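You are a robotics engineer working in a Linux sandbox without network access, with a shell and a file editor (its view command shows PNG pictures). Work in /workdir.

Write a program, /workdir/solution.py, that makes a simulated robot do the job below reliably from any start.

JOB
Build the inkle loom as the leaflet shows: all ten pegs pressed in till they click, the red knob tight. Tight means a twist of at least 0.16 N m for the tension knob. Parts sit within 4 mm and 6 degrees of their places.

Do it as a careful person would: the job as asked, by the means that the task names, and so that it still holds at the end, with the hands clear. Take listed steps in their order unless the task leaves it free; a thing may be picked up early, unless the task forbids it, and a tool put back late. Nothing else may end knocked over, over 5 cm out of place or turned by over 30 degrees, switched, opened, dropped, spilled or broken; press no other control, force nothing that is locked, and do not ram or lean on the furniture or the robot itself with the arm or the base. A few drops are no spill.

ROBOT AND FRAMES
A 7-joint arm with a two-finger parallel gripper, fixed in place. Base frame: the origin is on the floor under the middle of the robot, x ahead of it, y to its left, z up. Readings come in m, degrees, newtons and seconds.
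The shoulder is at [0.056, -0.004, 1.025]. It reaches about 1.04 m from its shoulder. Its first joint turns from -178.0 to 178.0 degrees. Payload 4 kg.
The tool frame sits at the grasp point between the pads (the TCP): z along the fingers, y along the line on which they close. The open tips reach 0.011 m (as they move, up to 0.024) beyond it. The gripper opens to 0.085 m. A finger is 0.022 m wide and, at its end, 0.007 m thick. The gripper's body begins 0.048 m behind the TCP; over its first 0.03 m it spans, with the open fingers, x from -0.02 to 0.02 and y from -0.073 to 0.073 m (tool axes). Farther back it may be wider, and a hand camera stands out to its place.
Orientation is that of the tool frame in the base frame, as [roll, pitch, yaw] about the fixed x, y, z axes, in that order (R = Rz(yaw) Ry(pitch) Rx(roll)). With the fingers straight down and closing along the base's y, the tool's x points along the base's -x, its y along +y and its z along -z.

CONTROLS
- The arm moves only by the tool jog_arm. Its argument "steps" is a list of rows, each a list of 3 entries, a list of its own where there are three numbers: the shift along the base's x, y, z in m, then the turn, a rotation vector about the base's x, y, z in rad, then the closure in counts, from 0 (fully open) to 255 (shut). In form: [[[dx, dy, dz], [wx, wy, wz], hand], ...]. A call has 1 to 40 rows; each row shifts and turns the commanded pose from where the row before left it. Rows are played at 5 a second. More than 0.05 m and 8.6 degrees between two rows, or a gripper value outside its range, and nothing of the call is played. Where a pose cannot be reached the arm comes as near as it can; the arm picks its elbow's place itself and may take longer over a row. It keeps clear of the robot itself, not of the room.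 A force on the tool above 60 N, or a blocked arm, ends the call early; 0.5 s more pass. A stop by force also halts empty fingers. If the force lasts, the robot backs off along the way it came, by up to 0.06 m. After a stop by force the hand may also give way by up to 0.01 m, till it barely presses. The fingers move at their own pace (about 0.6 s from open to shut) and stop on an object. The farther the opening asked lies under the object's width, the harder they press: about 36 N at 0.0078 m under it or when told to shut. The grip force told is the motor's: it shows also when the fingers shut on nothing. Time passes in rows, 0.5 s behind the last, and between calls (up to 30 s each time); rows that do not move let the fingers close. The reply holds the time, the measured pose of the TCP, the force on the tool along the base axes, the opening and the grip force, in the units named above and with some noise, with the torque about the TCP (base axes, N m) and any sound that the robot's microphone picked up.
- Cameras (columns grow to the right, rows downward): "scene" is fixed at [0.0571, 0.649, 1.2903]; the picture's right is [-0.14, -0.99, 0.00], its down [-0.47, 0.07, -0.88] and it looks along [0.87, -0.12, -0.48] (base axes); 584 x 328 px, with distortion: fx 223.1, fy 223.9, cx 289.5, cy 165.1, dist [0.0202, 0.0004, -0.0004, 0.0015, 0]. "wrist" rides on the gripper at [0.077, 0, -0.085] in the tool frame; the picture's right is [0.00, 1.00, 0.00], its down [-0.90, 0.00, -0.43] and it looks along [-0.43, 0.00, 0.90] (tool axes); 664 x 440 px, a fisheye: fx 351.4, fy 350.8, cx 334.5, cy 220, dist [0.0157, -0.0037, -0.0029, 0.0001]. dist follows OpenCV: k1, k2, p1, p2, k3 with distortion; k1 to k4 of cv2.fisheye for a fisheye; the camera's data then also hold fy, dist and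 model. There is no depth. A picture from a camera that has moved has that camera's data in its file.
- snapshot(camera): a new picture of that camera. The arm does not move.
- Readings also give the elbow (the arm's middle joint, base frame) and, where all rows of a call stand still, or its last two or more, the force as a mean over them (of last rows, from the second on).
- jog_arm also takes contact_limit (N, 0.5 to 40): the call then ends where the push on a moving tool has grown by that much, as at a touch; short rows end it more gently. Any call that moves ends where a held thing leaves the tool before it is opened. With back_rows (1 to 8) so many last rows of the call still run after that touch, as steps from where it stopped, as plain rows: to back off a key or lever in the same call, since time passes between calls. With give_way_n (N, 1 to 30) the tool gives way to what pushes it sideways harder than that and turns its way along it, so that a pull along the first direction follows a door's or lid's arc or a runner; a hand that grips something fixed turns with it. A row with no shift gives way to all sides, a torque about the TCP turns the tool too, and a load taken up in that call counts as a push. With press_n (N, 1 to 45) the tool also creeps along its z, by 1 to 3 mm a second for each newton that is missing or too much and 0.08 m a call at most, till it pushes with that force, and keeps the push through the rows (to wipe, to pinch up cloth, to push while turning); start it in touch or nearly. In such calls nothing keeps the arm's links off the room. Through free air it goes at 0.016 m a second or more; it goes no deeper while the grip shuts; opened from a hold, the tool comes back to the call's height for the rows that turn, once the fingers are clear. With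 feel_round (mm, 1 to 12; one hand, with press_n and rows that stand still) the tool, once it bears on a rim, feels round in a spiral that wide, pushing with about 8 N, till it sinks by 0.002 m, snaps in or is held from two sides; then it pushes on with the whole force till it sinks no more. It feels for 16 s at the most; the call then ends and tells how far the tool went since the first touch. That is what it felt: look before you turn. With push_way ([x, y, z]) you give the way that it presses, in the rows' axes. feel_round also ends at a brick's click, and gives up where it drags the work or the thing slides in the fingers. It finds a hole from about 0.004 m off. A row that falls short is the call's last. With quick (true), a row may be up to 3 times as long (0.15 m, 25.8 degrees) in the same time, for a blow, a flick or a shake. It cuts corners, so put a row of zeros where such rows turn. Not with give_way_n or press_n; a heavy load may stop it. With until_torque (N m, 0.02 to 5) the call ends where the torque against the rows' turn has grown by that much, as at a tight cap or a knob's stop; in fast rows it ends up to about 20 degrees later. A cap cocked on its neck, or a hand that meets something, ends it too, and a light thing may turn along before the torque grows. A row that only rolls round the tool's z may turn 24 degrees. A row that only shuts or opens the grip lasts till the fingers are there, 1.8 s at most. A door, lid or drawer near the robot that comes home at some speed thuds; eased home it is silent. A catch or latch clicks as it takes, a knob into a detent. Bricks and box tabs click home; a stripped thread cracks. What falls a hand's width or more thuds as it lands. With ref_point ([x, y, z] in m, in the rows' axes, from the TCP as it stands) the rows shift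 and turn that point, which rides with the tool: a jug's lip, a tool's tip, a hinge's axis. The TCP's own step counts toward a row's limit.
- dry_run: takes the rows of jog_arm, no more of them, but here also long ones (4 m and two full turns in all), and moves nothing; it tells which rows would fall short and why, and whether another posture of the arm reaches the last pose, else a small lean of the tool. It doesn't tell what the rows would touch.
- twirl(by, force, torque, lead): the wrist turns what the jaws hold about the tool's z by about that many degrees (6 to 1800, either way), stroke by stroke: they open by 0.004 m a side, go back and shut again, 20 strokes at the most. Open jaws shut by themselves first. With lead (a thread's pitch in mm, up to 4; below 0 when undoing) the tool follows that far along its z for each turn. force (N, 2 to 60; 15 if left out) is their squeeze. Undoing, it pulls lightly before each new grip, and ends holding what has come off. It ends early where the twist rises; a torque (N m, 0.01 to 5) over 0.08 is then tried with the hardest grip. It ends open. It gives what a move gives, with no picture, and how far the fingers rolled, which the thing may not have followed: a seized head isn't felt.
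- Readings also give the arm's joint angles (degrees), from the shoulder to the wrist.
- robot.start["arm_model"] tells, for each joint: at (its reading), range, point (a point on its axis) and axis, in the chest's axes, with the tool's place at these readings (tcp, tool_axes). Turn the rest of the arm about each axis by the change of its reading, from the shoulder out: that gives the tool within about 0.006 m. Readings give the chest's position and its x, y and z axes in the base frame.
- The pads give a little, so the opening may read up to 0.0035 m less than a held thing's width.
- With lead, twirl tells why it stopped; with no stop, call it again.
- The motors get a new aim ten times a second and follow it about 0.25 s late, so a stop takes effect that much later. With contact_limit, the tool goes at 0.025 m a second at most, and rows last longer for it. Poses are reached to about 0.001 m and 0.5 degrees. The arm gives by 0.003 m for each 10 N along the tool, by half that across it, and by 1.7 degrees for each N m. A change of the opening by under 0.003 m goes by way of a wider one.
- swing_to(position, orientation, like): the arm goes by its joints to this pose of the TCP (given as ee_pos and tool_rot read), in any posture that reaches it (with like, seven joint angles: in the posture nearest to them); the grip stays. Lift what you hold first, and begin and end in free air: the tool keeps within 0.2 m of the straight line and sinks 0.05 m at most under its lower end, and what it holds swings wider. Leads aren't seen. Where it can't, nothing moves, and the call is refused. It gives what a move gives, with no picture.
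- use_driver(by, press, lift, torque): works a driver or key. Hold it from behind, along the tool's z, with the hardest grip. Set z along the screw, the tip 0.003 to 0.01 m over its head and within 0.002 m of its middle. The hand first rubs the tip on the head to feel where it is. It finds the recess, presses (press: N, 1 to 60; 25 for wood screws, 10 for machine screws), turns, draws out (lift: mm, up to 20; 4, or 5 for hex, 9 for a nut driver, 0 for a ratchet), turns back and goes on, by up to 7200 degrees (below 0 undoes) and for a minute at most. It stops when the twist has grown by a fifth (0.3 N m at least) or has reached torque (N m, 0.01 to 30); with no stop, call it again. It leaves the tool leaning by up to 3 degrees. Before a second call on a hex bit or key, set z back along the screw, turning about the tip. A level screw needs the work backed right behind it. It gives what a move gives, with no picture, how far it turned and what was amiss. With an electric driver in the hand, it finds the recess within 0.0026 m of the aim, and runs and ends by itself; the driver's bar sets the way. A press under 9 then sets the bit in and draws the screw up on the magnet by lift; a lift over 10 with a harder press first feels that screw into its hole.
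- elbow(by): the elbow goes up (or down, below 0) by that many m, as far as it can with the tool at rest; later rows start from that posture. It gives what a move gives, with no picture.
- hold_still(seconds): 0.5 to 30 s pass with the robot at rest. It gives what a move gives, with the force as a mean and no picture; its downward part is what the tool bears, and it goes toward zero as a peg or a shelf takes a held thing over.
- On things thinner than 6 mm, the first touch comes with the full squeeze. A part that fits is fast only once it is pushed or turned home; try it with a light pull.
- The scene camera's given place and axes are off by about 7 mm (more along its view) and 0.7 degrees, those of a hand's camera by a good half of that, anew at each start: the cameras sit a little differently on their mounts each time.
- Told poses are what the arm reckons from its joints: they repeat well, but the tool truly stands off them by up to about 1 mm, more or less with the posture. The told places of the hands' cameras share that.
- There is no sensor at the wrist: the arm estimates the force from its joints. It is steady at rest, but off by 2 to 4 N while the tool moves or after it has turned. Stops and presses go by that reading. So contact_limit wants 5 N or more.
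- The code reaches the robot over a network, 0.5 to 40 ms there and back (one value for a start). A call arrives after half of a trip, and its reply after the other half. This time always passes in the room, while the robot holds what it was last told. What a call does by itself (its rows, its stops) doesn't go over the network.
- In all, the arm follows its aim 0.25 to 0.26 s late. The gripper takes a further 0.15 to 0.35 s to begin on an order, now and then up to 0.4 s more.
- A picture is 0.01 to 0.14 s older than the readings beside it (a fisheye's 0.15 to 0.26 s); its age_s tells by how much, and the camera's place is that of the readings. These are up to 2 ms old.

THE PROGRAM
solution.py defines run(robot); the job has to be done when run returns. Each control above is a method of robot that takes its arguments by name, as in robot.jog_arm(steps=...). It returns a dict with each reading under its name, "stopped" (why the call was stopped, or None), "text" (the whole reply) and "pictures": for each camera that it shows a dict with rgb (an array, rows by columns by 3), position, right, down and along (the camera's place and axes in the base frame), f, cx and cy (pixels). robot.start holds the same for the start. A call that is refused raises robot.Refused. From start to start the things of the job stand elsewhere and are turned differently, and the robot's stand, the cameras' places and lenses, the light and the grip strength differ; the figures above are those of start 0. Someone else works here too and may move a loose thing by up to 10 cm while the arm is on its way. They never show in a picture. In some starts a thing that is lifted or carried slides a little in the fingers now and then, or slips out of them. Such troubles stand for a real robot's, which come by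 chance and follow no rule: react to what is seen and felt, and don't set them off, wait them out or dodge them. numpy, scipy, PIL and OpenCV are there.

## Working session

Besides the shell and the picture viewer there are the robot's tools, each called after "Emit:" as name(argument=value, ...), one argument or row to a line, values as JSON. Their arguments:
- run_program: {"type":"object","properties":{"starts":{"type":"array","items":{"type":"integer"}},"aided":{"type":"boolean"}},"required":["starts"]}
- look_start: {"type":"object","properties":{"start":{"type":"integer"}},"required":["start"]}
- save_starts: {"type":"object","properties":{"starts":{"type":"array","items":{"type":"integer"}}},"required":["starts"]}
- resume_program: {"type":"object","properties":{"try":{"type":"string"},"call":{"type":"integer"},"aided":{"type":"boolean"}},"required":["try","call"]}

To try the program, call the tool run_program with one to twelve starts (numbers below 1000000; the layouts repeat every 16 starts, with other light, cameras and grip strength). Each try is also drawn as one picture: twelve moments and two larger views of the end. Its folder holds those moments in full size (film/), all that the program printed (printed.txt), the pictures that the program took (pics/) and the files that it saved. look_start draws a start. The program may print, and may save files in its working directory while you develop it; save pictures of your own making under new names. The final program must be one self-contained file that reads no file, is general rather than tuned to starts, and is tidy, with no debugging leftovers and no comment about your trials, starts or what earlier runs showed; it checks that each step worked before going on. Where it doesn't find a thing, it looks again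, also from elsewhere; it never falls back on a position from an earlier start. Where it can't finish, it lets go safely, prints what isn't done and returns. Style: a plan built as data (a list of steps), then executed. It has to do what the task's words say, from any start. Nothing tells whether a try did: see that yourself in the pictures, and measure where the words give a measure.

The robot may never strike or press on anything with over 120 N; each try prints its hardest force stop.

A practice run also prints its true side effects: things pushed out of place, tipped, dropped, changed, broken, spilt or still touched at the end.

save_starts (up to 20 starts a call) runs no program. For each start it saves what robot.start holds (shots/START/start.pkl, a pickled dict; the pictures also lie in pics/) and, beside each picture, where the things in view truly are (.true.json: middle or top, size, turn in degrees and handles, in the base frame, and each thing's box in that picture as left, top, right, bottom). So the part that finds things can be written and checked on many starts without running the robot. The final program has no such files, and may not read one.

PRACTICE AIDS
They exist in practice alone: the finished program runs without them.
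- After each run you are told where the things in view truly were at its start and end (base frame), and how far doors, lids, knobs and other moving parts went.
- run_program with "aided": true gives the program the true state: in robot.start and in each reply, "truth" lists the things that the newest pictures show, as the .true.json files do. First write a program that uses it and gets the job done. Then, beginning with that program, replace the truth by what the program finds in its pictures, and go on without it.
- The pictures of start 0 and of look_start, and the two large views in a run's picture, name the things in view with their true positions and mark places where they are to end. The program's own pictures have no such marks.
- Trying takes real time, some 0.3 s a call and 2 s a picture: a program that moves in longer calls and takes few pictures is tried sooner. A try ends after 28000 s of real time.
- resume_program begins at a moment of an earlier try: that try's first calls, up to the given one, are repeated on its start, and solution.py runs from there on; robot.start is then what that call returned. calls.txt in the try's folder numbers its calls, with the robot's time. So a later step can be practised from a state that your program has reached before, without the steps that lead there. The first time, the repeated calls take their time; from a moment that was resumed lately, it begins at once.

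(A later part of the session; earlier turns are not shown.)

```bash
cd /workdir && cat dev/fake.py dev/replay.py dev/mech_head.py dev/mech_post.py; ls runs tmp shots
```

```text
"""Kinematic stand-in for the robot with perfect sight: tests the planner on all layouts."""
import sys,glob,json,pickle,time
sys.path.insert(0,'/workdir/dev')
for f in sorted(glob.glob('/workdir/src/p*.py')): exec(compile(open(f).read(),f,'exec'))
np.set_printoptions(precision=3,suppress=True,linewidth=200)
U=np.array([1,-1,0])/2**.5; V=np.array([1,1,0])/2**.5
uvz=lambda x: np.array([x@U,x@V,x[2]])
NAMES={'tension block':'block','brass washer':'washer','tension knob':'knob'}
def layout(s,rng=None):
    d=json.load(open('/workdir/shots/%d/pics/000_scene.true.json'%s))['things']
    b=np.array([t for t in d if t['name']=='brass washer'][0]['centre'])-0.01*U+0.15*V; b[2]=0.785
    base=pose(b,Z*-45); W={}
    for t in d:
        n=NAMES.get(t['name'],t['name'])
        if n not in REST_HEIGHT: continue
        T=pose(t['centre'],Z*t['yaw'])
        if t['tilt']>2:
            c=carry(inv(base),T[:3,3]); ax=U if c[1]<-0.2 else V
            if n=='tall post': ax=T[:3,0]*np.sign(T[:3,0]@V)
            T=turned(T,T[:3,3],ax*t['tilt'])
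        off={'block':(0,-0.030,0)}.get(n,middle_of(n))
        W[n]=T@pose(-np.array(off))
    for i in range(10): W['peg %d'%i]=base@pose((-0.222-0.042*(i%5),-0.140+0.13*(i//5)+0.0295,-0.022))
    if rng is not None:
        room=Room(); room.base=base; room.lay_out(base@pose((0,-0.05,-0.034))); room.loose=W; room.note_cradles()
        n=rng.choice(['block','knob','short post','medium post','tall post'])
        for k in range(200):
            c=carry(W[n],middle_of(n))+np.r_[rng.uniform(-0.07,0.07,2),0]; c[2]=0.751+REST_HEIGHT[n]
            T=pose(c,Z*(np.degrees(np.arctan2(W[n][1,0],W[n][0,0]))+rng.uniform(-40,40)))@pose(-middle_of(n))
            if room.gap([T],shape_of(n).points(),n,'mat','table')>0.015 and carry(inv(base),c)[1]>-0.21: W[n]=T; break
    return base,W
class Fake:
    class Refused(Exception): pass
    def __init__(s,start,rng=None):
        s.start=pickle.load(open('/workdir/shots/%d/start.pkl'%start,'rb')); s.k=Kinematics(s.start)
        s.q=np.array([s.start['joint angles']],float); s.T=s.k.forward(s.q)[0][0]; s.t=0; s.w=0.085; s.base,s.W=layout(start,rng); s.held=None; s.pics=0; s.swings=0; s.worst=99; s.b=None; s.drags=0;s.lays=0
    def reply(s,**k):
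        return dict(ee_pos=s.T[:3,3].copy(),tool_rot=Rotation.from_matrix(s.T[:3,:3]).as_euler('xyz',degrees=True),grip_width=s.w,force=[0,0,0],ft_torque=[0,0,0],stopped=None,**{'joint angles':s.q[0]},**k)
    def jog_arm(s,steps,**kw):
        assert 1<=len(steps)<=40
        for d,w,h in steps:
            assert norm(d)<=0.05 and np.degrees(norm(w))<=(25.8 if kw.get('quick') else 8.6),(d,w)
            s.T=turned(shifted(s.T,d),s.T[:3,3]+d,np.degrees(w))
            for share in (0.34,0.5,1,1):
                tools,J=s.k.forward(s.q); turn=np.cross(tools[:,:3,:3],s.T[:3,:3],axis=-2).sum(-1)/2
                e=np.c_[s.T[:3,3]-tools[:,:3,3],turn][...,None]*share; Jt=J.transpose(0,2,1)
                s.q+=np.degrees(Jt@np.linalg.solve(J@Jt+1e-6*np.eye(6),e))[...,0]
            m=s.k.margin(s.q[0]); s.worst=min(s.worst,m)
            if m<-3: print('   LIMIT',s.q[0].round())
            s.t+=0.2; o=0.0853*(1-h/255)
            if h==255 and s.held is None:
                for n,T in s.W.items():
                    if norm(carry(T,shape_of(n).points())-carry(s.T,Z*0.018),axis=-1).min()<0.012 and s.w>0.02 and len(steps)==1:
                        P=carry(inv(s.T)@T,box_points(*shape_of(n).boxes[0],0.004)); s.held=n,inv(s.T)@T; s.w=np.ptp(P[:,1]) if n not in('knob','washer') else {'knob':0.031,'washer':0.028}[n]; break
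            if h<255 and s.held: s.held=None
            if s.held: s.W[s.held[0]]=s.T@s.held[1]
            else: s.w=o
        s.t+=0.5+(1.1 if len(steps)==1 and abs(o-getattr(s,'o',0))>0.003 else 0); s.o=o
        return s.reply(**({'heard':'snap'} if s.held and s.b.held and 'peg' in s.held[0] and any(n in POST_LENGTH and abs(carry(inv(T),s.W[s.held[0]][:3,3])[2]-0.0075)<0.0015 for n,T in s.W.items()) else {}))
    def swing_to(s,position,orientation,like):
        s.T=pose(position); s.T[:3,:3]=Rotation.from_euler('xyz',orientation,degrees=True).as_matrix()
        q=np.array([like]); path=s.k.forward(np.linspace(s.q[0],q[0],20))[0]
        P=path[:,:3,3]; d=unit(P[-1]-P[0]); dev=norm((P-P[0])-np.outer(((P-P[0])@d).clip(0,norm(P[-1]-P[0])),d),axis=-1).max()
        if V_: print('   swing',s.q[0].round(),q[0].round(),'dev %.2f sink %.2f'%(dev,min(P[0,2],P[-1,2])-P[:,2].min()))
        s.t+=np.abs(q-s.q).max()/20+1; s.q=q; s.swings+=1; return s.reply()
def picture(self):
    r=self.robot; r.t+=0.7; r.pics+=1; return type('P',(),dict(tool=self.pose))
Arm.picture=picture
def glimpse(self):
    r=self.arm.robot; self.pilot.look(r.base[:3,3]-0.08*V,0.47,ahead=15); return r.base
Scout.glimpse_base=glimpse
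def fit(shape,start,*a,**k): return Fit(start,1,100)
def recognise(self,kind,pictures,around,span,others,count=1):
    W=self.arm.robot.W
    c=[T for n,T in W.items() if kind_of(n)==kind and T[2,3]<0.78]
    return sorted(c,key=lambda T:norm(carry(T,middle_of(kind))-around))[:count]
Scout.recognise=recognise
_drag=Builder.drag
def drag(self,name):
    _drag(self,name); r=self.arm.robot; r.drags+=1; T=r.W[name]; L=POST_LENGTH.get(name,0)
    ends=carry(T,[(0,0,0),(0,L,0)]); i=norm(ends-r.k.shoulder,axis=-1).argmin(); a=ends[i]-0.10*self.arm.outward(ends[i]); d=unit((ends[1-i]-a)*(1,1,0)) if L else Y
    a[2]=0.751+REST_HEIGHT[kind_of(name)]
    r.W[name]=frame(a+d*L*i,Z,np.cross(d*(1-2*i),Z))
Builder.drag=drag
_pick=Builder.pick
def pick(self,name,hold,path):
    if V_: print('   pick',name,'tilt',round(180-tilt_of(hold.tool)),'w',hold.width,'cost',round(hold.cost),'len',len(path),'t',round(self.arm.robot.t))
    _pick(self,name,hold,path)
Builder.pick=pick
_fp=Planner.free_places
def fp(self,name,holds):
    t=time.process_time(); g=_fp(self,name,holds)
    if V_: print('   free',name,len(g),'cpu %.1f'%(time.process_time()-t))
    return g
Planner.free_places=fp
_ch=Planner.choose
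def ch(self,name,T,holds,goals):
    t=time.process_time(); g=_ch(self,name,T,holds,goals)
    if V_ and (g is None or time.process_time()-t>1): print('   choose',name,g is not None,'usable',sum(self.fits_in(name,T,h) for h in holds),'cpu %.1f'%(time.process_time()-t))
    return g
Planner.choose=ch
_lay=Builder.lay_down
def lay(self,goal):
    self.arm.robot.lays+=1
    if V_: print('   lay',carry(inv(self.room.base)@goal.pose,middle_of(self.held)),round(np.degrees(np.arctan2(goal.pose[1,0],goal.pose[0,0]))+45))
    _lay(self,goal)
Builder.lay_down=lay
_print=print
def print(*a,**k):
    if a and isinstance(a[0],str) and a[0] in('twist',) + (() if V_ else ('stroke',)): return
    _print(*a,**k)
if __name__=='__main__':
    V_='-v' in sys.argv; R='-r' in sys.argv
    for s in [int(a) for a in sys.argv[1:] if a[0]!='-']:
        r=Fake(s%16,np.random.default_rng(s) if s>=16 else None); b=r.b=Builder(r); t0=time.process_time(); ts=[]
        for st in PLAN:
            t1=r.t
            if not attempt(b,st,r.Refused): print('FAILED',s,st.words); break
            ts.append(round(r.t-t1))
        print(s,'sim',round(r.t),ts,'pics',r.pics,'swings',r.swings,'lays',r.lays,'drags',r.drags,'margin',round(r.worst),'cpu',round(time.process_time()-t0),flush=True)
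"""exec me: replays fits of a dev run. R=Run('017_start13'); R.pic(id); R.refit(index); R.show(index)"""
import sys,glob,json,pickle,os
sys.path.insert(0,'/workdir/dev'); import geo
for f in sorted(glob.glob('/workdir/src/p*.py')): exec(compile(open(f).read(),f,'exec'))
np.set_printoptions(precision=2,suppress=True,linewidth=200)
U=np.array([1,-1,0])/2**.5; V=np.array([1,1,0])/2**.5
uvz=lambda x: np.array([x@U,x@V,x[2]])
def overlay(p,items,k=2,crop=None,reach=1,others=()):
    im=cv2.resize(p.rgb.clip(0,255).astype(np.uint8),None,fx=k,fy=k,interpolation=cv2.INTER_CUBIC)
    e=cv2.resize(p.free,None,fx=k,fy=k,interpolation=cv2.INTER_NEAREST); im[cv2.Canny((e*255).astype(np.uint8),50,100)>0]=(0,120,255)
    allp=[np.zeros((0,2))]
    for shape,T in items:
        pts,n,px,w=p.match(shape,T,reach,others); pr=p.project(carry(T,pts)); allp.append(pr)
        for a,b,ww in zip(pr,px,w):
            ok=np.linalg.norm(a-b)<1.2 and ww>0.1
            cv2.circle(im,tuple(np.round(((a+0.5)*k-0.5)*8).astype(int)),8,(0,255,255) if ok else (255,0,255),-1,cv2.LINE_AA,3)
    if crop:
        P=np.vstack(allp); c=(P.min(0)+P.max(0))/2*k if len(P) else np.array([332,220])*k
        im=cv2.getRectSubPix(im,crop,tuple(map(float,c)))
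    return im
class Run:
    def __init__(s,name):
        s.dir=sorted(glob.glob('/workdir/runs/'+name+'*'))[-1]; s.trace=pickle.load(open(s.dir+'/trace.pkl','rb')); s.cam=Camera(); s.cache={}
        s.meta={e[1]:e for e in s.trace if e[0]=='pic'}
        s.files=sorted(glob.glob(s.dir+'/pics/*_wrist.png')); s.files=s.files[len(s.files)-len(s.meta):]
    def pic(s,i):
        if i not in s.cache:
            e=s.meta[i]; s.cache[i]=Picture(geo.load_pic(s.files[i-1]),e[2],e[3],s.cam); s.cache[i].truth=e[4]
        return s.cache[i]
    def args(s,i):
        _,who,kind,start,ids,slack,reaches,others,about,cal,corr,res,sup=s.trace[i]; s.cam.correction=corr.copy()
        return dict(shape=SHAPES[kind],start=start,pictures=[s.pic(j) for j in ids],slack=slack,reaches=reaches,others=[(SHAPES[k],T) for k,T in others],about=about,calibrate=cal)
    def refit(s,i,**kw): return fit(**{**s.args(i),**kw})
    def show(s,i,k=2,crop=(660,500),again=False,**kw):
        T=s.refit(i,**kw).pose if again else s.trace[i][-2]; a=s.args(i)
        return [overlay(p,[(a['shape'],T)],k,crop,1,a['others']) for p in a['pictures']]
import numpy as np, cv2, pickle
from scipy.spatial.transform import Rotation as Rot
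np.set_printoptions(precision=4,suppress=True,linewidth=160)
U=np.array([1,-1,0])/2**.5; V=np.array([1,1,0])/2**.5; Z=np.array([0,0,1.])
def W(u,v,z): return u*U+v*V+z*Z
def uvz(X): X=np.asarray(X); return np.array([X@U,X@V,X[2]])
def unit(a): a=np.asarray(a,float); return a/(np.linalg.norm(a,axis=-1,keepdims=True)+1e-12)
def pose(p,R=np.eye(3)): T=np.eye(4); T[:3,:3]=R; T[:3,3]=p; return T
def tool(p,z,x):
    z=unit(z); x=unit(x-z*(x@z)); return pose(p,np.array([x,np.cross(z,x),z]).T)
def sh(T,d): T=T.copy(); T[:3,3]+=d; return T
def counts(w): return int(np.clip(round(255*(1-w/0.0853)),0,255))
class Kin:
    def __init__(s,start):
        m=start['arm_model']; pts=np.array(m['point'])+start['chest position']
        s.S=np.array([pts[0,0],pts[0,1],pts[1,2]])
        s.L1=np.linalg.norm(pts[3]-s.S); s.L2=np.linalg.norm(pts[5]-pts[3]); s.L3=np.linalg.norm(np.array(m['tcp'])+start['chest position']-pts[5])
        s.lim=np.array(m['range'],float)
    def solve(s,T,psi):
        T=np.asarray(T).reshape(-1,1,4,4); psi=np.radians(psi)[None,:,None]
        R=T[...,:3,:3]; d=T[...,:3,3]-s.L3*R[...,2]-s.S
        D=np.linalg.norm(d,axis=-1,keepdims=True); n=d/D
        Dc=np.clip(D,0.15,s.L1+s.L2-1e-5)
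        a=(s.L1**2-s.L2**2+Dc**2)/(2*Dc); h=np.sqrt(s.L1**2-a*a)
        side=unit(np.cross(Z,n)); up=np.cross(n,side)
        E=a*n+h*(np.cos(psi)*up+np.sin(psi)*side)
        e1=E/s.L1; e2=unit(Dc*n-E); y=unit(np.cross(e1,e2))
        q1=np.arctan2(e1[...,1],e1[...,0]); q2=np.arccos(e1[...,2])
        y1=np.stack([-np.sin(q1),np.cos(q1),0*q1],-1); x1=np.cross(y1,e1)
        q3=np.arctan2((y*x1).sum(-1),(y*y1).sum(-1)); q4=np.arccos((e1*e2).sum(-1))
        M=np.stack([np.cross(y,e2),y,e2],-2)@(R*[-1,-1,1])
        q5=-np.arctan2(M[...,1,2],M[...,0,2]); q6=np.arccos(np.clip(M[...,2,2],-1,1)); q7=-np.arctan2(M[...,2,1],-M[...,2,0])
        return np.degrees(np.stack([q1,q2,q3,q4,q5,q6,q7],-1)),E+s.S
    def swivel(s,T,elbow):
        n=unit(T[:3,3]-s.L3*T[:3,2]-s.S); side=unit(np.cross(Z,n)); e=np.asarray(elbow)-s.S
        return np.degrees(np.arctan2(e@side,e@np.cross(n,side)))
class Arm:
    def __init__(s,robot):
        s.r=robot; s.hand=0; s.read(robot.start)
        if s.last['gripper_force']>10: s.hand=255
        s.k=Kin(robot.start if 'arm_model' in robot.start else pickle.load(open('/workdir/shots/13/start.pkl','rb')))
    def read(s,r,tag=None):
        s.last=r; s.T=pose(r['ee_pos'],Rot.from_euler('xyz',r['tool_rot'],degrees=True).as_matrix())
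        if tag:
            extra=[l for l in r['text'].split('\n') if l.split(':')[0] not in('time','ee_pos','tool_rot','force','ft_torque','grip_width','gripper_force','joint angles','elbow','chest position','chest axes',"joints allow a turn about the tool's z of")]
            print(tag,'t',r['time'],'p',uvz(r['ee_pos']),'F',uvz(r['force']).round(1),'w',r['grip_width'],r['gripper_force'],'psi',round(s.k.swivel(s.T,r['elbow'])),'q7',r['joint angles'][6],r['stopped'],extra)
        return r
    def go(s,*Ts,hand=None,step=0.04,astep=8,tag=None,still=0,**kw):
        if hand is not None: s.hand=hand
        rows=[]; A=s.T
        for T in Ts:
            d=T[:3,3]-A[:3,3]; w=Rot.from_matrix(T[:3,:3]@A[:3,:3].T).as_rotvec()
            n=int(max(1,np.ceil(np.linalg.norm(d)/step),np.ceil(np.degrees(np.linalg.norm(w))/astep)))
            rows+=[[(d/n).tolist(),(w/n).tolist(),s.hand]]*n; A=T
        rows+=[[[0,0,0],[0,0,0],s.hand]]*still
        for i in range(0,len(rows),40):
            r=s.read(s.r.jog_arm(steps=rows[i:i+40],**kw),tag)
            if r['stopped']: break
        if 'out of reach' in r['text']: print('SHORT',r['text'])
        return r
    def grip(s,h,tag=None):
        s.hand=h; return s.read(s.r.jog_arm(steps=[[[0,0,0],[0,0,0],h]]),tag)
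    def still(s,n,tag=None,**kw): return s.read(s.r.jog_arm(steps=[[[0,0,0],[0,0,0],s.hand]]*n,**kw),tag)
    def swing(s,T,psi,tag=None):
        q,_=s.k.solve(T,np.array([float(psi)]))
        return s.read(s.r.swing_to(position=T[:3,3].tolist(),orientation=Rot.from_matrix(T[:3,:3]).as_euler('xyz',degrees=True).tolist(),like=q[0,0].tolist()),tag)
    def snap(s,names=()):
        r=s.r.snapshot(camera='wrist')
        for t in r.get('truth',[]):
            if t['name'] in names: print('   truth',t['name'],uvz(t['centre']),t['yaw'],t['tilt'],t['foot_top_z'],t['size'])
        return r
B=np.array([0.2997,0.6449]); TOP=0.785; MAT=0.751
def brief(A,tag,names,z=None):
    r=A.last; f=uvz(r.get('mean force',r['force'])).round(1)
    tr=[(t['name'][:5],(uvz(t['centre'])*1000).round(1).tolist(),t['yaw'],t['tilt']) for t in r.get('truth',[]) if t['name'] in names or (z and t['name']=='warp peg' and abs(t['centre'][2]-z)<0.012)]
    print(tag,(uvz(r['ee_pos'])*1000).round(1),f,r.get('heard',''),'STOP' if r['stopped'] else '',tr)
def rz(a): return Rot.from_rotvec(Z*np.radians(a)).as_matrix()
def about(T,point,rv):
    R=Rot.from_rotvec(rv).as_matrix(); return pose(point+R@(T[:3,3]-point),R@T[:3,:3])
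def post(A,name,c,L,mu,su):
    Pn=pose(np.array(c)-V*L/2,np.array([U,V,Z]).T)
    if name=='tall post': G=tool(Pn[:3,3]+V*0.04+Z*0.0185,unit(-Z+V*0.6),V)
    else: G=tool(np.array(c)-V*0.02+Z*0.0165,unit(-Z+V*0.25),V)
    A.swing(sh(G,Z*0.1-V*0.05-U*0.05),0)
    A.go(sh(G,Z*0.06),hand=counts(0.06)); A.go(sh(G,Z*0.03),G,step=0.02); A.grip(255,'grip')
    hold=np.linalg.inv(Pn)@A.T
    A.go(sh(G,Z*0.07),step=0.02)
    S=pose(W(B[0]+su,B[1]-0.06,0.7585),np.array([-U,-V,Z]).T)
    mid=pose(W(B[0]+0.16,B[1]-0.13,0.85),rz(90)@np.array([U,V,Z]).T)
    A.go(mid@hold,sh(S,Z*0.07)@hold,tag='turn'); A.go(sh(S,Z*0.01)@hold,step=0.02); A.go(sh(S,-Z*0.001)@hold,step=0.003)
    A.grip(counts(0.06)); A.go(sh(A.T,Z*0.06)); r=A.snap([name])
    t=[t for t in r['truth'] if t['name']==name][0]; a=np.radians(t['yaw']); ey=np.array([-np.sin(a),np.cos(a),0])
    S=pose(np.array(t['centre'])*[1,1,0]+Z*0.7585-ey*L/2,np.array([np.cross(ey,Z),ey,Z]).T)
    hold=tool(np.array([0,min(L-0.03,0.105),-0.0075+0.0015])+np.array([0,1,1])*0.022/2**.5+np.array([0,-1,1])*0.011/2**.5,np.array([0,-1,-1.]),np.array([0,-1,1.]))
    G=S@hold
    A.swing(sh(G,Z*0.1),0,'swing'); A.go(sh(G,Z*0.03),G,step=0.02); A.grip(255,'grip'); hold=np.linalg.inv(S)@A.T
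    A.go(sh(G,Z*0.16),step=0.03)
    M=pose(W(B[0]+mu,B[1]+0.0207,TOP),np.array([U,Z,-V]).T)
    up=sh(M,Z*0.06-V*0.05)@hold
    half=tool(up[:3,3]+Z*0.03,G[:3,2],U)
    A.go(half,up,tag='roll')
    A.go(sh(M,Z*0.04)@hold,sh(M,Z*0.004)@hold,step=0.02,tag='near'); A.snap([name])
    A.still(5,'feel',press_n=12,feel_round=3,push_way=[0,0,-1])
    A.grip(counts(0.06)); A.go(sh(A.T,-A.T[:3,2]*0.1)); A.snap([name,'loom base'])
def truth(A,name): return [t for t in A.last['truth'] if t['name']==name][0]
def fetch(A,k,name,zz,first=False,row=0):
    t=np.radians(15); zt=V*np.sin(t)-Z*np.cos(t)
    c=W(B[0]-0.222-0.042*k,B[1]-0.140+0.13*row,0.763)
    tip=c+V*0.0405
    G=tool(c-V*0.007-zt*0.016,zt,-V)
    A.snap(); p=truth(A,name)
    if first: A.swing(sh(G,Z*0.2),50)
    A.go(sh(G,Z*0.08),hand=counts(0.026))
    A.go(sh(G,Z*0.02),G,step=0.02); r=A.grip(255); hold=pose(-tip)@A.T
    assert r['grip_width']<0.017
    A.go(sh(G,Z*0.06),step=0.02)
    Rp=rz(p['yaw']+45); n=Rp@V
    H=np.array(p['centre'])*[1,1,0]-n*0.0075+Z*(0.759+zz)
    P=pose(H,Rp)@hold
    A.go(sh(P,-n*0.11),sh(P,-n*0.02)); A.go(sh(P,-n*0.004),step=0.01); A.go(sh(P,-n*0.002)); A.snap()
    return P,H,n
runs:
002_start1
003_start1
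004_start1
005_start1
006_start13
007_start13
008_start13
009_start13
010_start13
011_start13
012_start0
012_start10
012_start14
012_start4
013_start0
013_start10
013_start14
013_start4
014_start10
015_start0
015_start12
015_start14
015_start4
015_start7
015_start8
016_start13
017_start13
018_start13
019_start13

shots:
0
1
10
11
12
13
14
15
2
3
4
5
6
7
8
9

tmp:
a.png
a.py
b.png
f1.txt
f2.txt
m.png
m2.png
m_scene0.png
m_scene1.png
m_scene2.png
m_scene3.png
m_wrist0.png
m_wrist1.png
m_wrist2.png
m_wrist3.png
x_knob.py
x_knob2.py
```

```bash
cd /workdir && cat tmp/x_knob2.py; cat runs/019_start13/log.txt | cut -c1-230 | tail -90; ls runs/017_start13 runs/019_start13
```

```text
def probe(self):
    arm=self.arm
    for k in range(3):
        stud=carry(self.room.base,STUD); A=arm.pose
        arm.play([turned(A,stud,Z*-a) for a in range(0,73,8)],still=2,**({'until_torque':0.45} if k==0 else {})); t1=[arm.torque[2]]; st=arm.stopped
        for i in range(2): arm.play([],still=1); t1.append(arm.torque[2])
        a=turn_between(A,arm.pose)[2]
        arm.grip(0.05); t0=[arm.torque[2]]
        for i in range(2): arm.play([],still=1); t0.append(arm.torque[2])
        arm.play([turned(arm.pose,stud,Z*x) for x in np.linspace(0,-a,11)])
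        p=arm.picture(); print('P',k,'turned',round(a),np.array(t1)*100,np.array(t0)*100,st,arm.heard,[(t['name'][-5:],t['yaw']) for t in p.truth if t['name'][:5] in('tensi','brass','loom ')])
        self.scout.check_base(p); stud=carry(self.room.base,STUD)
        arm.go(shifted(arm.pose,stud-(arm.pose@inv(self.hold.tool))[:3,3])); arm.grip(0)
Builder.let_go=lambda self: None
    c280 t362.4  init<<module> n1  [349.2 649.4 835.6] F [ 0.1 -0.9 -0.5] w32.0 q [-12  64 -60  72  55  52  -3]   
STEP -1 probe call 280 t 362.4 cpu 0
    c281 t364.8  probe<attempt n11 {'until_torque': 0.45} [343.8 651.4 835.5] F [-2.3  0.6 -0.1] w30.8 q [  1  56 -41  76  57  48 -56]  stopped in row 6: the torque grew by the amount asked; the commanded pose is now the measu 
    c282 t365.5  probe<attempt n1  [343.9 651.3 835.5] F [-3.   1.5  0.7] w30.8 q [  1  56 -41  76  57  48 -55]   
    c283 t366.2  probe<attempt n1  [343.9 651.3 835.5] F [-2.   2.1  1.5] w30.8 q [  1  56 -41  76  57  48 -55]   
    c284 t367.3  grip<probe n1  [344.  651.3 835.5] F [-0.4  1.5  1.1] w50.0 q [  1  56 -41  76  57  48 -55]   
    c285 t368.0  probe<attempt n1  [343.9 651.3 835.4] F [0.3 1.4 1.2] w50.0 q [  1  56 -41  76  57  48 -55]   
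    c286 t368.7  probe<attempt n1  [343.9 651.3 835.4] F [0.3 1.4 1. ] w50.0 q [  1  56 -41  76  57  48 -55]   
    c287 t371.4  probe<attempt n10  [349.1 648.3 835.8] F [ 0.1  1.  -0.1] w50.0 q [-13  64 -60  72  55  52  -2]   
P 0 turned -42 [-35. -16. -21.] [ 1.  0. -1.] stopped in row 6: the torque grew by the amount asked; the commanded pose is now the measured one  [('block', -47.0), (' knob', -73.0), (' base', -47.0)]
  fit#1 check_base base [1] sup 0.90 n499 moved [0.3 0.  0.4] [ 0.1 -0.   0. ] at [302.8 638.2 783.7] yaw -47.27
    c290 t372.9  probe<attempt n1  [349.6 649.4 834.6] F [0.2 0.5 0.6] w50.0 q [-13  64 -60  72  55  52  -2]   
    c291 t374.5  grip<probe n1  [349.4 649.3 834.8] F [-0.3  0.2  1.2] w32.0 q [-12  64 -60  72  55  52  -2]   
    c292 t377.2  probe<attempt n11  [342.6 654.6 834.6] F [-1.9  1.4  0.8] w32.0 q [ 12  57 -32  67  53  58 -82]   
    c293 t377.9  probe<attempt n1  [342.6 654.6 834.6] F [-1.4  1.3  0.8] w32.0 q [ 12  57 -32  67  53  58 -82]   
    c294 t378.6  probe<attempt n1  [342.7 654.6 834.6] F [-1.   1.2  1. ] w32.0 q [ 12  57 -32  67  53  58 -82]   
    c295 t379.5  grip<probe n1  [342.7 654.6 834.5] F [-0.7 -0.4  0.7] w49.6 q [ 12  57 -31  66  52  59 -82]   
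    c296 t380.2  probe<attempt n1  [342.6 654.6 834.5] F [-0.6 -0.6  0.7] w49.6 q [ 12  57 -31  66  52  59 -82]   
    c297 t380.9  probe<attempt n1  [342.7 654.6 834.6] F [-0.7 -0.6  0.7] w49.6 q [ 12  57 -31  66  52  59 -82]   
    c298 t383.4  probe<attempt n10  [348.8 648.8 836.1] F [-0.5  0.6  0.4] w49.6 q [-13  64 -59  72  54  51  -2]   
P 1 turned -71 [45. 37. 52.] [14. 13. 12.] None  [('block', -47.0), (' knob', -90.0), (' base', -48.0)]
  fit#3 check_base base [2] sup 0.91 n490 moved [0.3 0.4 0.1] [ 0.  -0.  -0.4] at [303.1 638.6 783.8] yaw -47.68
    c301 t384.9  probe<attempt n1  [350.6 648.1 835.1] F [-0.8  0.6 -0.3] w49.6 q [-13  64 -59  72  54  51  -2]   
    c302 t386.0  grip<probe n1  [349.5 648.1 835.2] F [-1.4  1.3 -0.9] w30.8 q [-13  64 -59  72  54  51  -2]   
    c303 t388.7  probe<attempt n11  [342.5 654.6 835.2] F [-1.3  0.9 -1. ] w32.0 q [ 12  57 -31  66  52  59 -82]   
    c304 t389.4  probe<attempt n1  [342.5 654.6 835.2] F [-1.1  0.5 -0.9] w32.0 q [ 12  57 -31  66  52  59 -82]   
    c305 t390.1  probe<attempt n1  [342.5 654.6 835.2] F [-0.5  0.3 -0.4] w32.0 q [ 12  57 -31  66  52  59 -82]   
    c306 t391.4  grip<probe n1  [342.5 654.4 835.1] F [ 0.1  1.7 -0.8] w49.6 q [ 12  57 -31  66  52  58 -83]   
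    c307 t392.2  probe<attempt n1  [342.5 654.6 835.2] F [ 0.4  2.  -0.2] w49.6 q [ 12  57 -31  66  52  58 -83]   
    c308 t392.9  probe<attempt n1  [342.5 654.6 835.1] F [ 0.4  1.9 -0.3] w49.6 q [ 12  57 -31  66  52  58 -83]   
    c309 t395.4  probe<attempt n10  [349.3 649.  836.2] F [-0.6  1.6 -0.9] w49.6 q [-13  64 -59  73  54  51  -3]   
P 2 turned -72 [42. 41.  0.] [-8. -7. -4.] None  [('block', -48.0), (' knob', -91.0), (' base', -48.0)]
  fit#5 check_base base [3] sup 0.92 n490 moved [-0.4  0.1 -0.1] [ 0.  -0.  -0.2] at [302.8 638.7 783.7] yaw -47.89
    c312 t396.9  probe<attempt n1  [349.5 648.8 835.1] F [-0.6  1.3 -0.5] w49.6 q [-13  64 -59  73  54  51  -3]   
    c313 t398.7  grip<probe n1  [349.6 648.8 835.3] F [-0.3  1.2 -0.6] w30.8 q [-13  64 -59  73  54  51  -3]   
The loom is built.
END t 398.7 calls 313 pics 3 cpu 1
MARK call 313
runs/017_start13:
calls.txt
film
film.png
log.txt
pics
printed.txt
solution.py
state_279.pkl
state_283.pkl
state_53.pkl
state_77.pkl
state_99.pkl
trace.pkl

runs/019_start13:
calls.txt
film
film.png
log.txt
pics
printed.txt
solution.py
state_280.pkl
state_313.pkl
trace.pkl
```

View /workdir/start0/pics/000_scene.png

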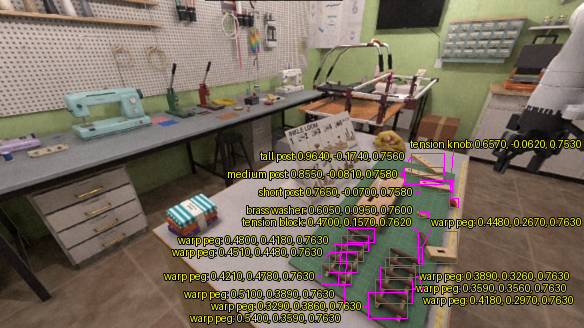

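```bash
cd /workdir && cat tmp/x_knob.py; grep -n "STEP\|^K\|^S \|stroke" runs/017_start13/log.txt | cut -c1-220 | head -60; cat runs/017_start13/printed.txt | tail -20; sed -n 1,110p runs/017_start13/log.txt | cut -c1-200
```

```text
_fh=fitting_holds
def fitting_holds(kind):
    hs=_fh(kind)
    return [h for h in hs if abs(tilt_of(h.tool)-160)<1] if kind=='knob' else hs
def tq(arm,tag):
    print('   ',tag,'Tz %.3f Ttool %.3f'%(arm.torque[2],arm.torque@arm.pose[:3,2]),'T',uvz(arm.torque)*100,'F',uvz(arm.force))
def tr(arm):
    p=arm.picture(); print('    truth',[(t['name'][-5:],(uvz(np.array(t['centre']))*1000).round(1).tolist(),t['yaw'],t['tilt']) for t in p.truth if t['name'][:5] in('tensi','brass','loom ')]); return p
def tighten(self):
    arm,total=self.arm,0; tr(arm); mark(self)
    z0=arm.pose[2,3]
    for k in range(30):
        full=self.stroke(-1)[:16]
        path=[shifted(T,Z*-THREAD_PITCH*i*8/360) for i,T in enumerate(full)]
        A=arm.pose
        fast=total<1700 and k%2
        done=not arm.play(path[::2] if fast else path,until_torque=0.25,**({'quick':True} if fast else {}))
        tq(arm,'end'); arm.play([],still=2); tq(arm,'rest')
        a=-turn_between(A,arm.pose)[2]; total+=a
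        print('stroke',k,'fast',fast,len(path),'turned %.0f total %.0f'%(a,total),done)
        if done and total>2100 or total>2450:
            tr(arm); mark(self); return
        arm.grip(self.hold.opening); tq(arm,'open')
        arm.play(self.stroke(1)[:16][::2],quick=True)
        p=tr(arm); self.scout.check_base(p)
        stud=carry(self.room.base,STUD); knob=(arm.pose@inv(self.hold.tool))[:3,3]
        want=stud+Z*max(0,0.008-total/360*THREAD_PITCH)
        arm.go(shifted(arm.pose,want-knob))
        arm.grip(0); tq(arm,'shut')
Builder.tighten=tighten
2:STEP 2 put the washer on the stud call 53 t 75.6 cpu 0
26:STEP 3 screw the knob on tight call 77 t 99.5 cpu 3
52:stroke 0 fast 0 12 turned 88 total 88 False
65:stroke 1 fast 1 15 turned 112 total 201 False
78:stroke 2 fast 0 15 turned 112 total 312 False
91:stroke 3 fast 1 15 turned 112 total 425 False
104:stroke 4 fast 0 16 turned 120 total 545 False
117:stroke 5 fast 1 14 turned 96 total 640 False
130:stroke 6 fast 0 16 turned 120 total 760 False
143:stroke 7 fast 1 16 turned 112 total 872 False
156:stroke 8 fast 0 16 turned 77 total 949 True
169:stroke 9 fast 1 16 turned 112 total 1062 False
182:stroke 10 fast 0 16 turned 120 total 1182 False
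195:stroke 11 fast 1 16 turned 112 total 1294 False
208:stroke 12 fast 0 16 turned 41 total 1334 True
221:stroke 13 fast 1 16 turned 51 total 1385 True
234:stroke 14 fast 0 16 turned 78 total 1463 True
247:stroke 15 fast 1 16 turned 112 total 1576 False
260:stroke 16 fast 0 16 turned 120 total 1696 False
273:stroke 17 fast 1 16 turned 104 total 1800 True
286:stroke 18 fast False 16 turned 75 total 1875 True
299:stroke 19 fast False 16 turned 120 total 1995 False
312:stroke 20 fast False 16 turned 79 total 2074 True
325:stroke 21 fast False 16 turned 120 total 2194 False
338:stroke 22 fast False 16 turned 49 total 2243 True
solution.py:258: RuntimeWarning: invalid value encountered in sqrt
  out = unit(to_eye) * lean + hand * np.cross(along, unit(to_eye)) * np.sqrt(1 - lean ** 2)
The loom is built.
END t 364.6 calls 283 pics 34 cpu 7
    c53 t75.6  init<<module> n1  [346.8 665.1 883.8] F [ 1.  -0.8 -1.5] w55.5 q [ 17  67  -4  23   1  92 -64]   
STEP 2 put the washer on the stud call 53 t 75.6 cpu 0
    c54 t78.2  try_route<travel n9  [265.4 480.2 856.2] F [-0.9 -1.6 -0.7] w85.3 q [ 45  30  18 119  50  17 -58]   
    c57 t80.8  try_route<travel n5  [317.7 450.9 856.4] F [-1.3 -0.6 -0.1] w85.3 q [-34  39 -46 117  26  12 -13]   
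  recognise#3 washer [1, 2] 1 of 1 cpu 0.3
       [  10.  -150.1  -23.3] sup 0.98 err [-0.7 -0.8 -0.1] yaw -0.0/-45 tilt 2.2/0
  pick washer tilt 0 w 0.028 cost 0
    c60 t85.0  try_route<travel n5  [311.5 496.2 850.2] F [ 0.1 -0.5  0.1] w46.4 q [ -4  47 -33  82  26  62 -14]   
  fit#5 confirm washer [1, 2, 3] sup 0.98 n225 moved [ 0.   0.  -0.1] [ 0.  -0.1  0. ] err [-0.6 -0.8 -0.1] yaw -0.0/-45 tilt 2.1/0
  fit#6 confirm washer [3] sup 0.95 n76 moved [ 0.1  0.1 -0. ] [-0. -0. -0.] err [-0.6 -0.7 -0.2] yaw -0.0/-45 tilt 2.1/0
    c63 t86.7  pick<pick n2  [310.1 496.  802.4] F [ 0.6 -0.4 -1. ] w46.4 q [ -3  50 -31  85  28  55 -16]   
    c64 t88.4  feel<pick n6 {'contact_limit': 6} [309.5 494.6 780.4] F [-1.1 -0.1 -0.3] w46.4 q [ -3  52 -30  86  29  52 -17]   
    c65 t89.5  grip<pick n1  [309.4 494.3 781.2] F [-0.6 -0.1 -0.8] w26.0 q [ -3  52 -30  86  29  52 -17]   
    c66 t90.5  pick<pick n2  [309.8 495.2 841.2] F [-0.4  0.7  0.8] w26.0 q [ -4  47 -33  83  27  60 -14]   
    c67 t92.3  try_route<travel n5  [344.9 664.3 849.3] F [-0.  -0.1  0.7] w26.0 q [ 12  68 -32  32  30  84   6]   
  fit#8 check_hold washer [4] sup 0.89 n57 moved [-0.1  0.  -0.9] [ 0.7 -1.8 -0. ] err [-0.6 -0.8 -0.6] yaw 14.6/-32 tilt 1.8/1
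  fit#9 check_base base [4] sup 0.81 n631 moved [-0.3 -0.3  0.3] [ 0.1 -0.   0. ] at [299.  644.  783.5] yaw -45.03
    c70 t93.8  settle<lower n1  [344.9 664.3 841.2] F [-0.6 -0.7  1.1] w26.0 q [ 13  70 -32  28  30  87   8]   
    c71 t94.5  settle<lower n1  [345.6 663.9 842.2] F [-0.4 -0.2  1.7] w26.0 q [ 13  70 -31  27  30  88   8]   
    c72 t95.2  settle<lower n1  [344.6 664.3 842.1] F [ 1.5 -0.1  0.8] w26.0 q [ 13  70 -32  28  29  87   8]   
    c73 t96.5  feel<lower n4 {'contact_limit': 6} [345.3 664.6 830.7] F [-2.7 -2.4  3.5] w26.0 q [ 13  70 -31  30  30  86   8]   
    c74 t97.8  grip<release n1  [345.6 664.3 828.5] F [-2.  -0.1  1.9] w46.0 q [ 13  71 -31  28  30  86   8]   
    c75 t98.7  release<set_washer n2  [346.1 666.4 897.6] F [-1.1 -0.5  0.4] w46.0 q [ 16  70 -30  16  29  98  12]   
  fit#11 check_base base [5] sup 0.93 n640 moved [ 0.2 -0.1 -0.1] [0. 0. 0.] at [299.1 643.9 783.4] yaw -45.03
  fit#12 check_seat washer [5] sup 1.00 n47 moved [-1.6  0.9  0.5] [-0.5  0.1 -0. ] err [-0.8 -0.6 -1.2] yaw -45.0/-32 tilt 0.4/0
STEP 3 screw the knob on tight call 77 t 99.5 cpu 3
    c78 t101.6  try_route<travel n6  [421.2 536.6 854.8] F [-2.  1. -1.] w84.8 q [ 16  41  -2  93  47  31 -47]   
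    c81 t103.9  try_route<travel n5  [466.8 499.1 855.3] F [-1.7  1.6  0.3] w84.8 q [-33  50 -43  92  26  26 -12]   
  recognise#32 knob [6, 7] 1 of 1 cpu 0.7
       [ 165.9 -100.9  -24.2] sup 0.78 err [-1.  -0.8 -0.1] yaw -0.0/28 tilt 2.3/0
  pick knob tilt 20 w 0.031 cost 40
    c84 t106.8  try_route<travel n3  [444.  524.7 844.7] F [-1.7  0.3  0.4] w50.8 q [ -7  45 -23  85  32  38 -30]   
  fit#34 confirm knob [6, 7, 8] sup 0.82 n309 moved [ 0. -0.  0.] [ 0.   0.4 -0. ] err [-1.  -0.8 -0. ] yaw -0.0/28 tilt 2.6/0
  fit#35 confirm knob [8] sup 0.85 n88 moved [ 0. -0.  0.] [ 0.  0. -0.] err [-1.  -0.8 -0. ] yaw -0.0/28 tilt 2.6/0
    c87 t108.5  pick<pick n2  [455.  534.1 800. ] F [-0.9 -0.4 -0.8] w50.8 q [ -5  50 -20  83  33  35 -31]   
    c88 t110.2  feel<pick n6 {'contact_limit': 6} [460.8 539.1 779.2] F [-1.7 -1.4  0.9] w50.8 q [ -5  53 -20  82  35  34 -32]   
    c89 t112.1  grip<pick n1  [460.7 539.2 779.1] F [-1.5 -0.8  0.1] w32.0 q [ -5  53 -20  82  35  34 -32]   
    c90 t113.0  pick<pick n2  [460.6 538.  838.8] F [-1.5  0.2 -0.6] w32.0 q [ -7  48 -24  80  32  41 -28]   
    c91 t115.1  try_route<travel n7  [342.1 658.2 862.5] F [-0.8  1.8 -0.2] w32.0 q [  6  50 -27  72  33  44 -27]   
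  fit#37 check_hold knob [9] sup 0.47 n89 moved [0.1 0.1 0.4] [ 0.  -0.2 -0. ] err [-0.4 -1.2 -0.2] yaw 14.7/42 tilt 0.3/2
  fit#38 check_base base [9] sup 0.93 n319 moved [-0.2  0.3  0.1] [0. 0. 0.] at [298.9 644.2 783.5] yaw -45.02
    c94 t116.6  settle<lower n1  [340.7 658.2 847.7] F [-0.8  0.9  0.6] w32.0 q [  7  51 -26  74  34  42 -27]   
    c95 t117.3  settle<lower n1  [341.8 658.  847.2] F [-1.3  0.4  0.7] w32.0 q [  6  51 -27  73  34  42 -27]   
    c96 t118.0  settle<lower n1  [342.5 658.9 846.9] F [-2.4  2.3  0. ] w32.0 q [  6  52 -27  73  34  43 -27]   
    c97 t119.4  feel<lower n2 {'contact_limit': 6} [341.7 658.3 844.2] F [ 1.1 -0.4  1.6] w32.0 q [  6  51 -26  74  34  42 -27]  stopped in row 2: the force on the tool changed by as much as was asked
    truth [('block', [346.5, 635.0, 796.0], -45.0, 0), ('asher', [345.1, 666.1, 808.0], -32.0, 0), (' knob', [345.1, 664.7, 825.0], 41.0, 0)]
MARK call 99
    c100 t123.7  tighten<screw_knob n11 {'until_torque': 0.25} [339.1 667.7 844.1] F [-0.3 -1.8 -0.7] w32.0 q [  29   69    3   29   17   86 -102]   
    end Tz 0.070 Ttool 0.028 T [ 21.9 -17.7   7. ] F [-0.3 -1.8 -0.7]
    c101 t124.6  tighten<screw_knob n2  [339.1 667.7 844.1] F [-0.6 -2.2 -0.9] w32.0 q [  29   69    3   29   17   86 -102]   
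    rest Tz 0.050 Ttool 0.043 T [ 17.7 -23.3   5. ] F [-0.6 -2.2 -0.9]
stroke 0 fast 0 12 turned 88 total 88 False
    c102 t125.7  grip<tighten n1  [339.1 667.7 844.1] F [-0.7 -2.3 -0.9] w50.8 q [  29   69    3   29   17   86 -102]   
    open Tz 0.040 Ttool 0.063 T [ 21.9 -21.9   4. ] F [-0.7 -2.3 -0.9]
    c103 t128.0  tighten<screw_knob n7 {'quick': True} [343.9 656.8 845.2] F [-0.8 -1.7 -1.4] w50.8 q [-11  65 -63  71  61  56 -13]   
    truth [('block', [346.5, 635.0, 796.0], -45.0, 0), ('asher', [345.1, 664.7, 808.0], -32.0, 0), (' knob', [345.1, 664.7, 825.0], -47.0, 0)]
  fit#41 check_base base [11] sup 0.85 n482 moved [ 0.6 -0.5  0.5] [ 0.  -0.1 -0.2] at [299.5 643.7 784. ] yaw -45.25
    c106 t129.5  tighten<screw_knob n1  [345.5 655.5 843.5] F [-0.2  0.1 -0.6] w50.8 q [-11  65 -63  71  61  56 -12]   
    c107 t130.8  grip<tighten n1  [344.1 655.9 843.4] F [-1.2 -1.9 -0.4] w32.0 q [-11  65 -63  71  61  56 -12]   
    shut Tz 0.010 Ttool -0.017 T [-2.1 -2.1  1. ] F [-1.2 -1.9 -0.4]
    c108 t133.1  tighten<screw_knob n7 {'until_torque': 0.25, 'quick': True} [338.1 668.1 843.2] F [-3.  -3.1 -1.2] w32.0 q [ 31  69  15  28   5  86 -99]   
    end Tz -0.030 Ttool 0.088 T [28.3 14.1 -3. ] F [-3.  -3.1 -1.2]
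    c109 t134.1  tighten<screw_knob n2  [338.2 668.1 843.2] F [-3.  -3.4 -0.7] w32.0 q [ 31  69  15  28   5  86 -99]   
    rest Tz -0.100 Ttool 0.153 T [ 26.9  12.7 -10. ] F [-3.  -3.4 -0.7]
stroke 1 fast 1 15 turned 112 total 201 False
    c110 t135.8  grip<tighten n1  [338.1 667.8 843.2] F [-0.5 -1.6 -0.6] w50.8 q [  31   69   15   29    5   86 -100]   
    open Tz 0.020 Ttool 0.044 T [18.4 -5.7  2. ] F [-0.5 -1.6 -0.6]
    c111 t138.3  tighten<screw_knob n7 {'quick': True} [346.9 655.1 843.1] F [ 1.4  1.3 -0.4] w50.8 q [ -7  59 -50  71  47  49  -6]   
    truth [('block', [347.2, 634.3, 796.0], -45.0, 0), ('asher', [345.1, 664.7, 808.0], -32.0, 0), (' knob', [345.8, 664.0, 824.0], -160.0, 0)]
  fit#43 check_base base [12] sup 0.88 n485 moved [-0.1 -0.3 -0.2] [ 0.  -0.1 -0.1] at [299.4 643.4 783.8] yaw -45.35
    c114 t139.8  tighten<screw_knob n1  [344.9 656.3 843.1] F [ 0.6 -0.4  0.1] w50.8 q [ -7  59 -50  71  47  49  -6]   
    c115 t141.4  grip<tighten n1  [344.6 656.5 843.2] F [ 0.1 -0.2  0.6] w31.2 q [ -7  59 -50  71  47  49  -6]   
    shut Tz 0.000 Ttool 0.069 T [ 5.7 19.8  0. ] F [ 0.1 -0.2  0.6]
    c116 t144.8  tighten<screw_knob n14 {'until_torque': 0.25} [339.1 666.8 842.9] F [-1.1  2.1 -1.1] w31.2 q [  25   69  -13   29   32   88 -106]   
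    end Tz -0.100 Ttool 0.081 T [  6.4  20.5 -10. ] F [-1.1  2.1 -1.1]
    c117 t145.7  tighten<screw_knob n2  [339.1 666.7 842.9] F [-1.5  3.  -1.2] w31.2 q [  25   69  -13   29   32   88 -107]   
    rest Tz -0.080 Ttool 0.061 T [-2.1  4.9 -8. ] F [-1.5  3.  -1.2]
stroke 2 fast 0 15 turned 112 total 312 False
    c118 t146.8  grip<tighten n1  [340.2 665.7 842.6] F [-0.5  1.4 -1.6] w51.2 q [  25   69  -13   29   32   87 -107]   
    open Tz -0.180 Ttool 0.129 T [ -6.4  13.4 -18. ] F [-0.5  1.4 -1.6]
    c119 t149.2  tighten<screw_knob n7 {'quick': True} [344.9 657.2 843. ] F [ 0.   1.3 -0.6] w51.2 q [-12  69 -71  70  68  61 -15]   
    truth [('block', [346.5, 633.6, 796.0], -45.0, 0), ('asher', [345.8, 664.0, 808.0], -32.0, 0), (' knob', [345.8, 664.0, 824.0], 89.0, 0)]
  fit#45 check_base base [13] sup 0.79 n482 moved [ 0.2 -0.6  0. ] [ 0.  -0.  -0.2] at [299.6 642.8 783.8] yaw -45.53
    c122 t150.7  tighten<screw_knob n1  [345.1 656.1 842.7] F [-0.7  2.4 -1. ] w51.2 q [-12  69 -71  71  68  61 -15]   
    c123 t152.3  grip<tighten n1  [345.1 656.2 841.9] F [-1.2  1.9 -0.3] w31.2 q [-12  69 -71  71  68  61 -15]   
    shut Tz 0.020 Ttool -0.060 T [ -0.7 -12.    2. ] F [-1.2  1.9 -0.3]
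    c124 t154.7  tighten<screw_knob n7 {'until_torque': 0.25, 'quick': True} [340.  664.3 841.4] F [-0.5 -3.   0. ] w31.2 q [  28   68    1   30   18   86 -103]   
    end Tz -0.170 Ttool 0.222 T [ 15.6  -9.9 -17. ] F [-0.5 -3.   0. ]
    c125 t155.6  tighten<screw_knob n2  [340.  664.3 841.4] F [-0.2 -3.1 -0.3] w31.2 q [  28   68    1   30   18   86 -103]   
    rest Tz -0.210 Ttool 0.242 T [ 12.7  -4.2 -21. ] F [-0.2 -3.1 -0.3]
stroke 3 fast 1 15 turned 112 total 425 False
    c126 t156.7  grip<tighten n1  [340.3 665.3 841.6] F [ 0.5 -1.3  0.3] w51.2 q [  28   69    1   29   18   86 -103]   
    open Tz -0.050 Ttool 0.037 T [ 9.2 23.3 -5. ] F [ 0.5 -1.3  0.3]
    c127 t159.0  tighten<screw_knob n7 {'quick': True} [344.5 655.5 841.6] F [ 0.4 -1.   0.7] w51.2 q [-11  65 -63  71  61  56 -12]   
    truth [('block', [347.2, 631.4, 796.0], -46.0, 0), ('asher', [346.5, 661.9, 808.0], -33.0, 0), (' knob', [345.8, 661.1, 823.0], -24.0, 0)]
  fit#47 check_base base [14] sup 0.78 n478 moved [ 0.3 -1.8 -0.1] [ 0.  -0.  -0.6] at [299.9 641.  783.7] yaw -46.10
    c130 t160.5  tighten<screw_knob n1  [345.6 653.5 841.5] F [ 0.4 -0.1 -0.4] w51.2 q [-11  65 -63  72  61  55 -13]   
    c131 t162.1  grip<tighten n1  [345.3 653.6 841.8] F [-0.2 -0.4 -1.3] w32.0 q [-11  65 -63  72  61  55 -13]   
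    shut Tz 0.060 Ttool -0.026 T [32.5  5.7  6. ] F [-0.2 -0.4 -1.3]
    c132 t165.8  tighten<screw_knob n15 {'until_torque': 0.25} [340.3 664.8 841.3] F [-2.3  1.1  3. ] w32.0 q [  24   75  -31   19   48   97 -114]   
    end Tz -0.090 Ttool 0.124 T [30.4 21.9 -9. ] F [-2.3  1.1  3. ]
    c133 t166.7  tighten<screw_knob n2  [340.3 664.8 841.3] F [-2.   0.4  2.8] w32.0 q [  24   75  -31   19   48   97 -114]   
    rest Tz -0.100 Ttool 0.133 T [ 32.5  25.5 -10. ] F [-2.   0.4  2.8]
stroke 4 fast 0 16 turned 120 total 545 False
    c134 t167.8  grip<tighten n1  [341.3 663.5 841.7] F [-0.6  0.3  2. ] w50.8 q [  23   75  -31   20   48   96 -114]   
    open Tz -0.120 Ttool 0.035 T [-20.5  10.6 -12. ] F [-0.6  0.3  2. ]
    c135 t170.5  tighten<screw_knob n7 {'quick': True} [345.1 654.6 841.8] F [0.4 0.3 3.3] w50.8 q [-11  66 -65  72  67  58 -25]   
    truth [('block', [347.2, 631.4, 796.0], -46.0, 0), ('asher', [346.5, 661.9, 808.0], -33.0, 0), (' knob', [346.5, 660.4, 823.0], -145.0, 0)]
  fit#49 check_base base [15] sup 0.79 n421 moved [ 0.1 -0.2  0.1] [ 0.  -0.  -0.1] at [300.  640.8 783.8] yaw -46.21
    c138 t172.0  tighten<screw_knob n1  [344.6 653.  841.8] F [-0.1  0.1  2.1] w50.8 q [-11  66 -65  73  67  58 -25]   
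```

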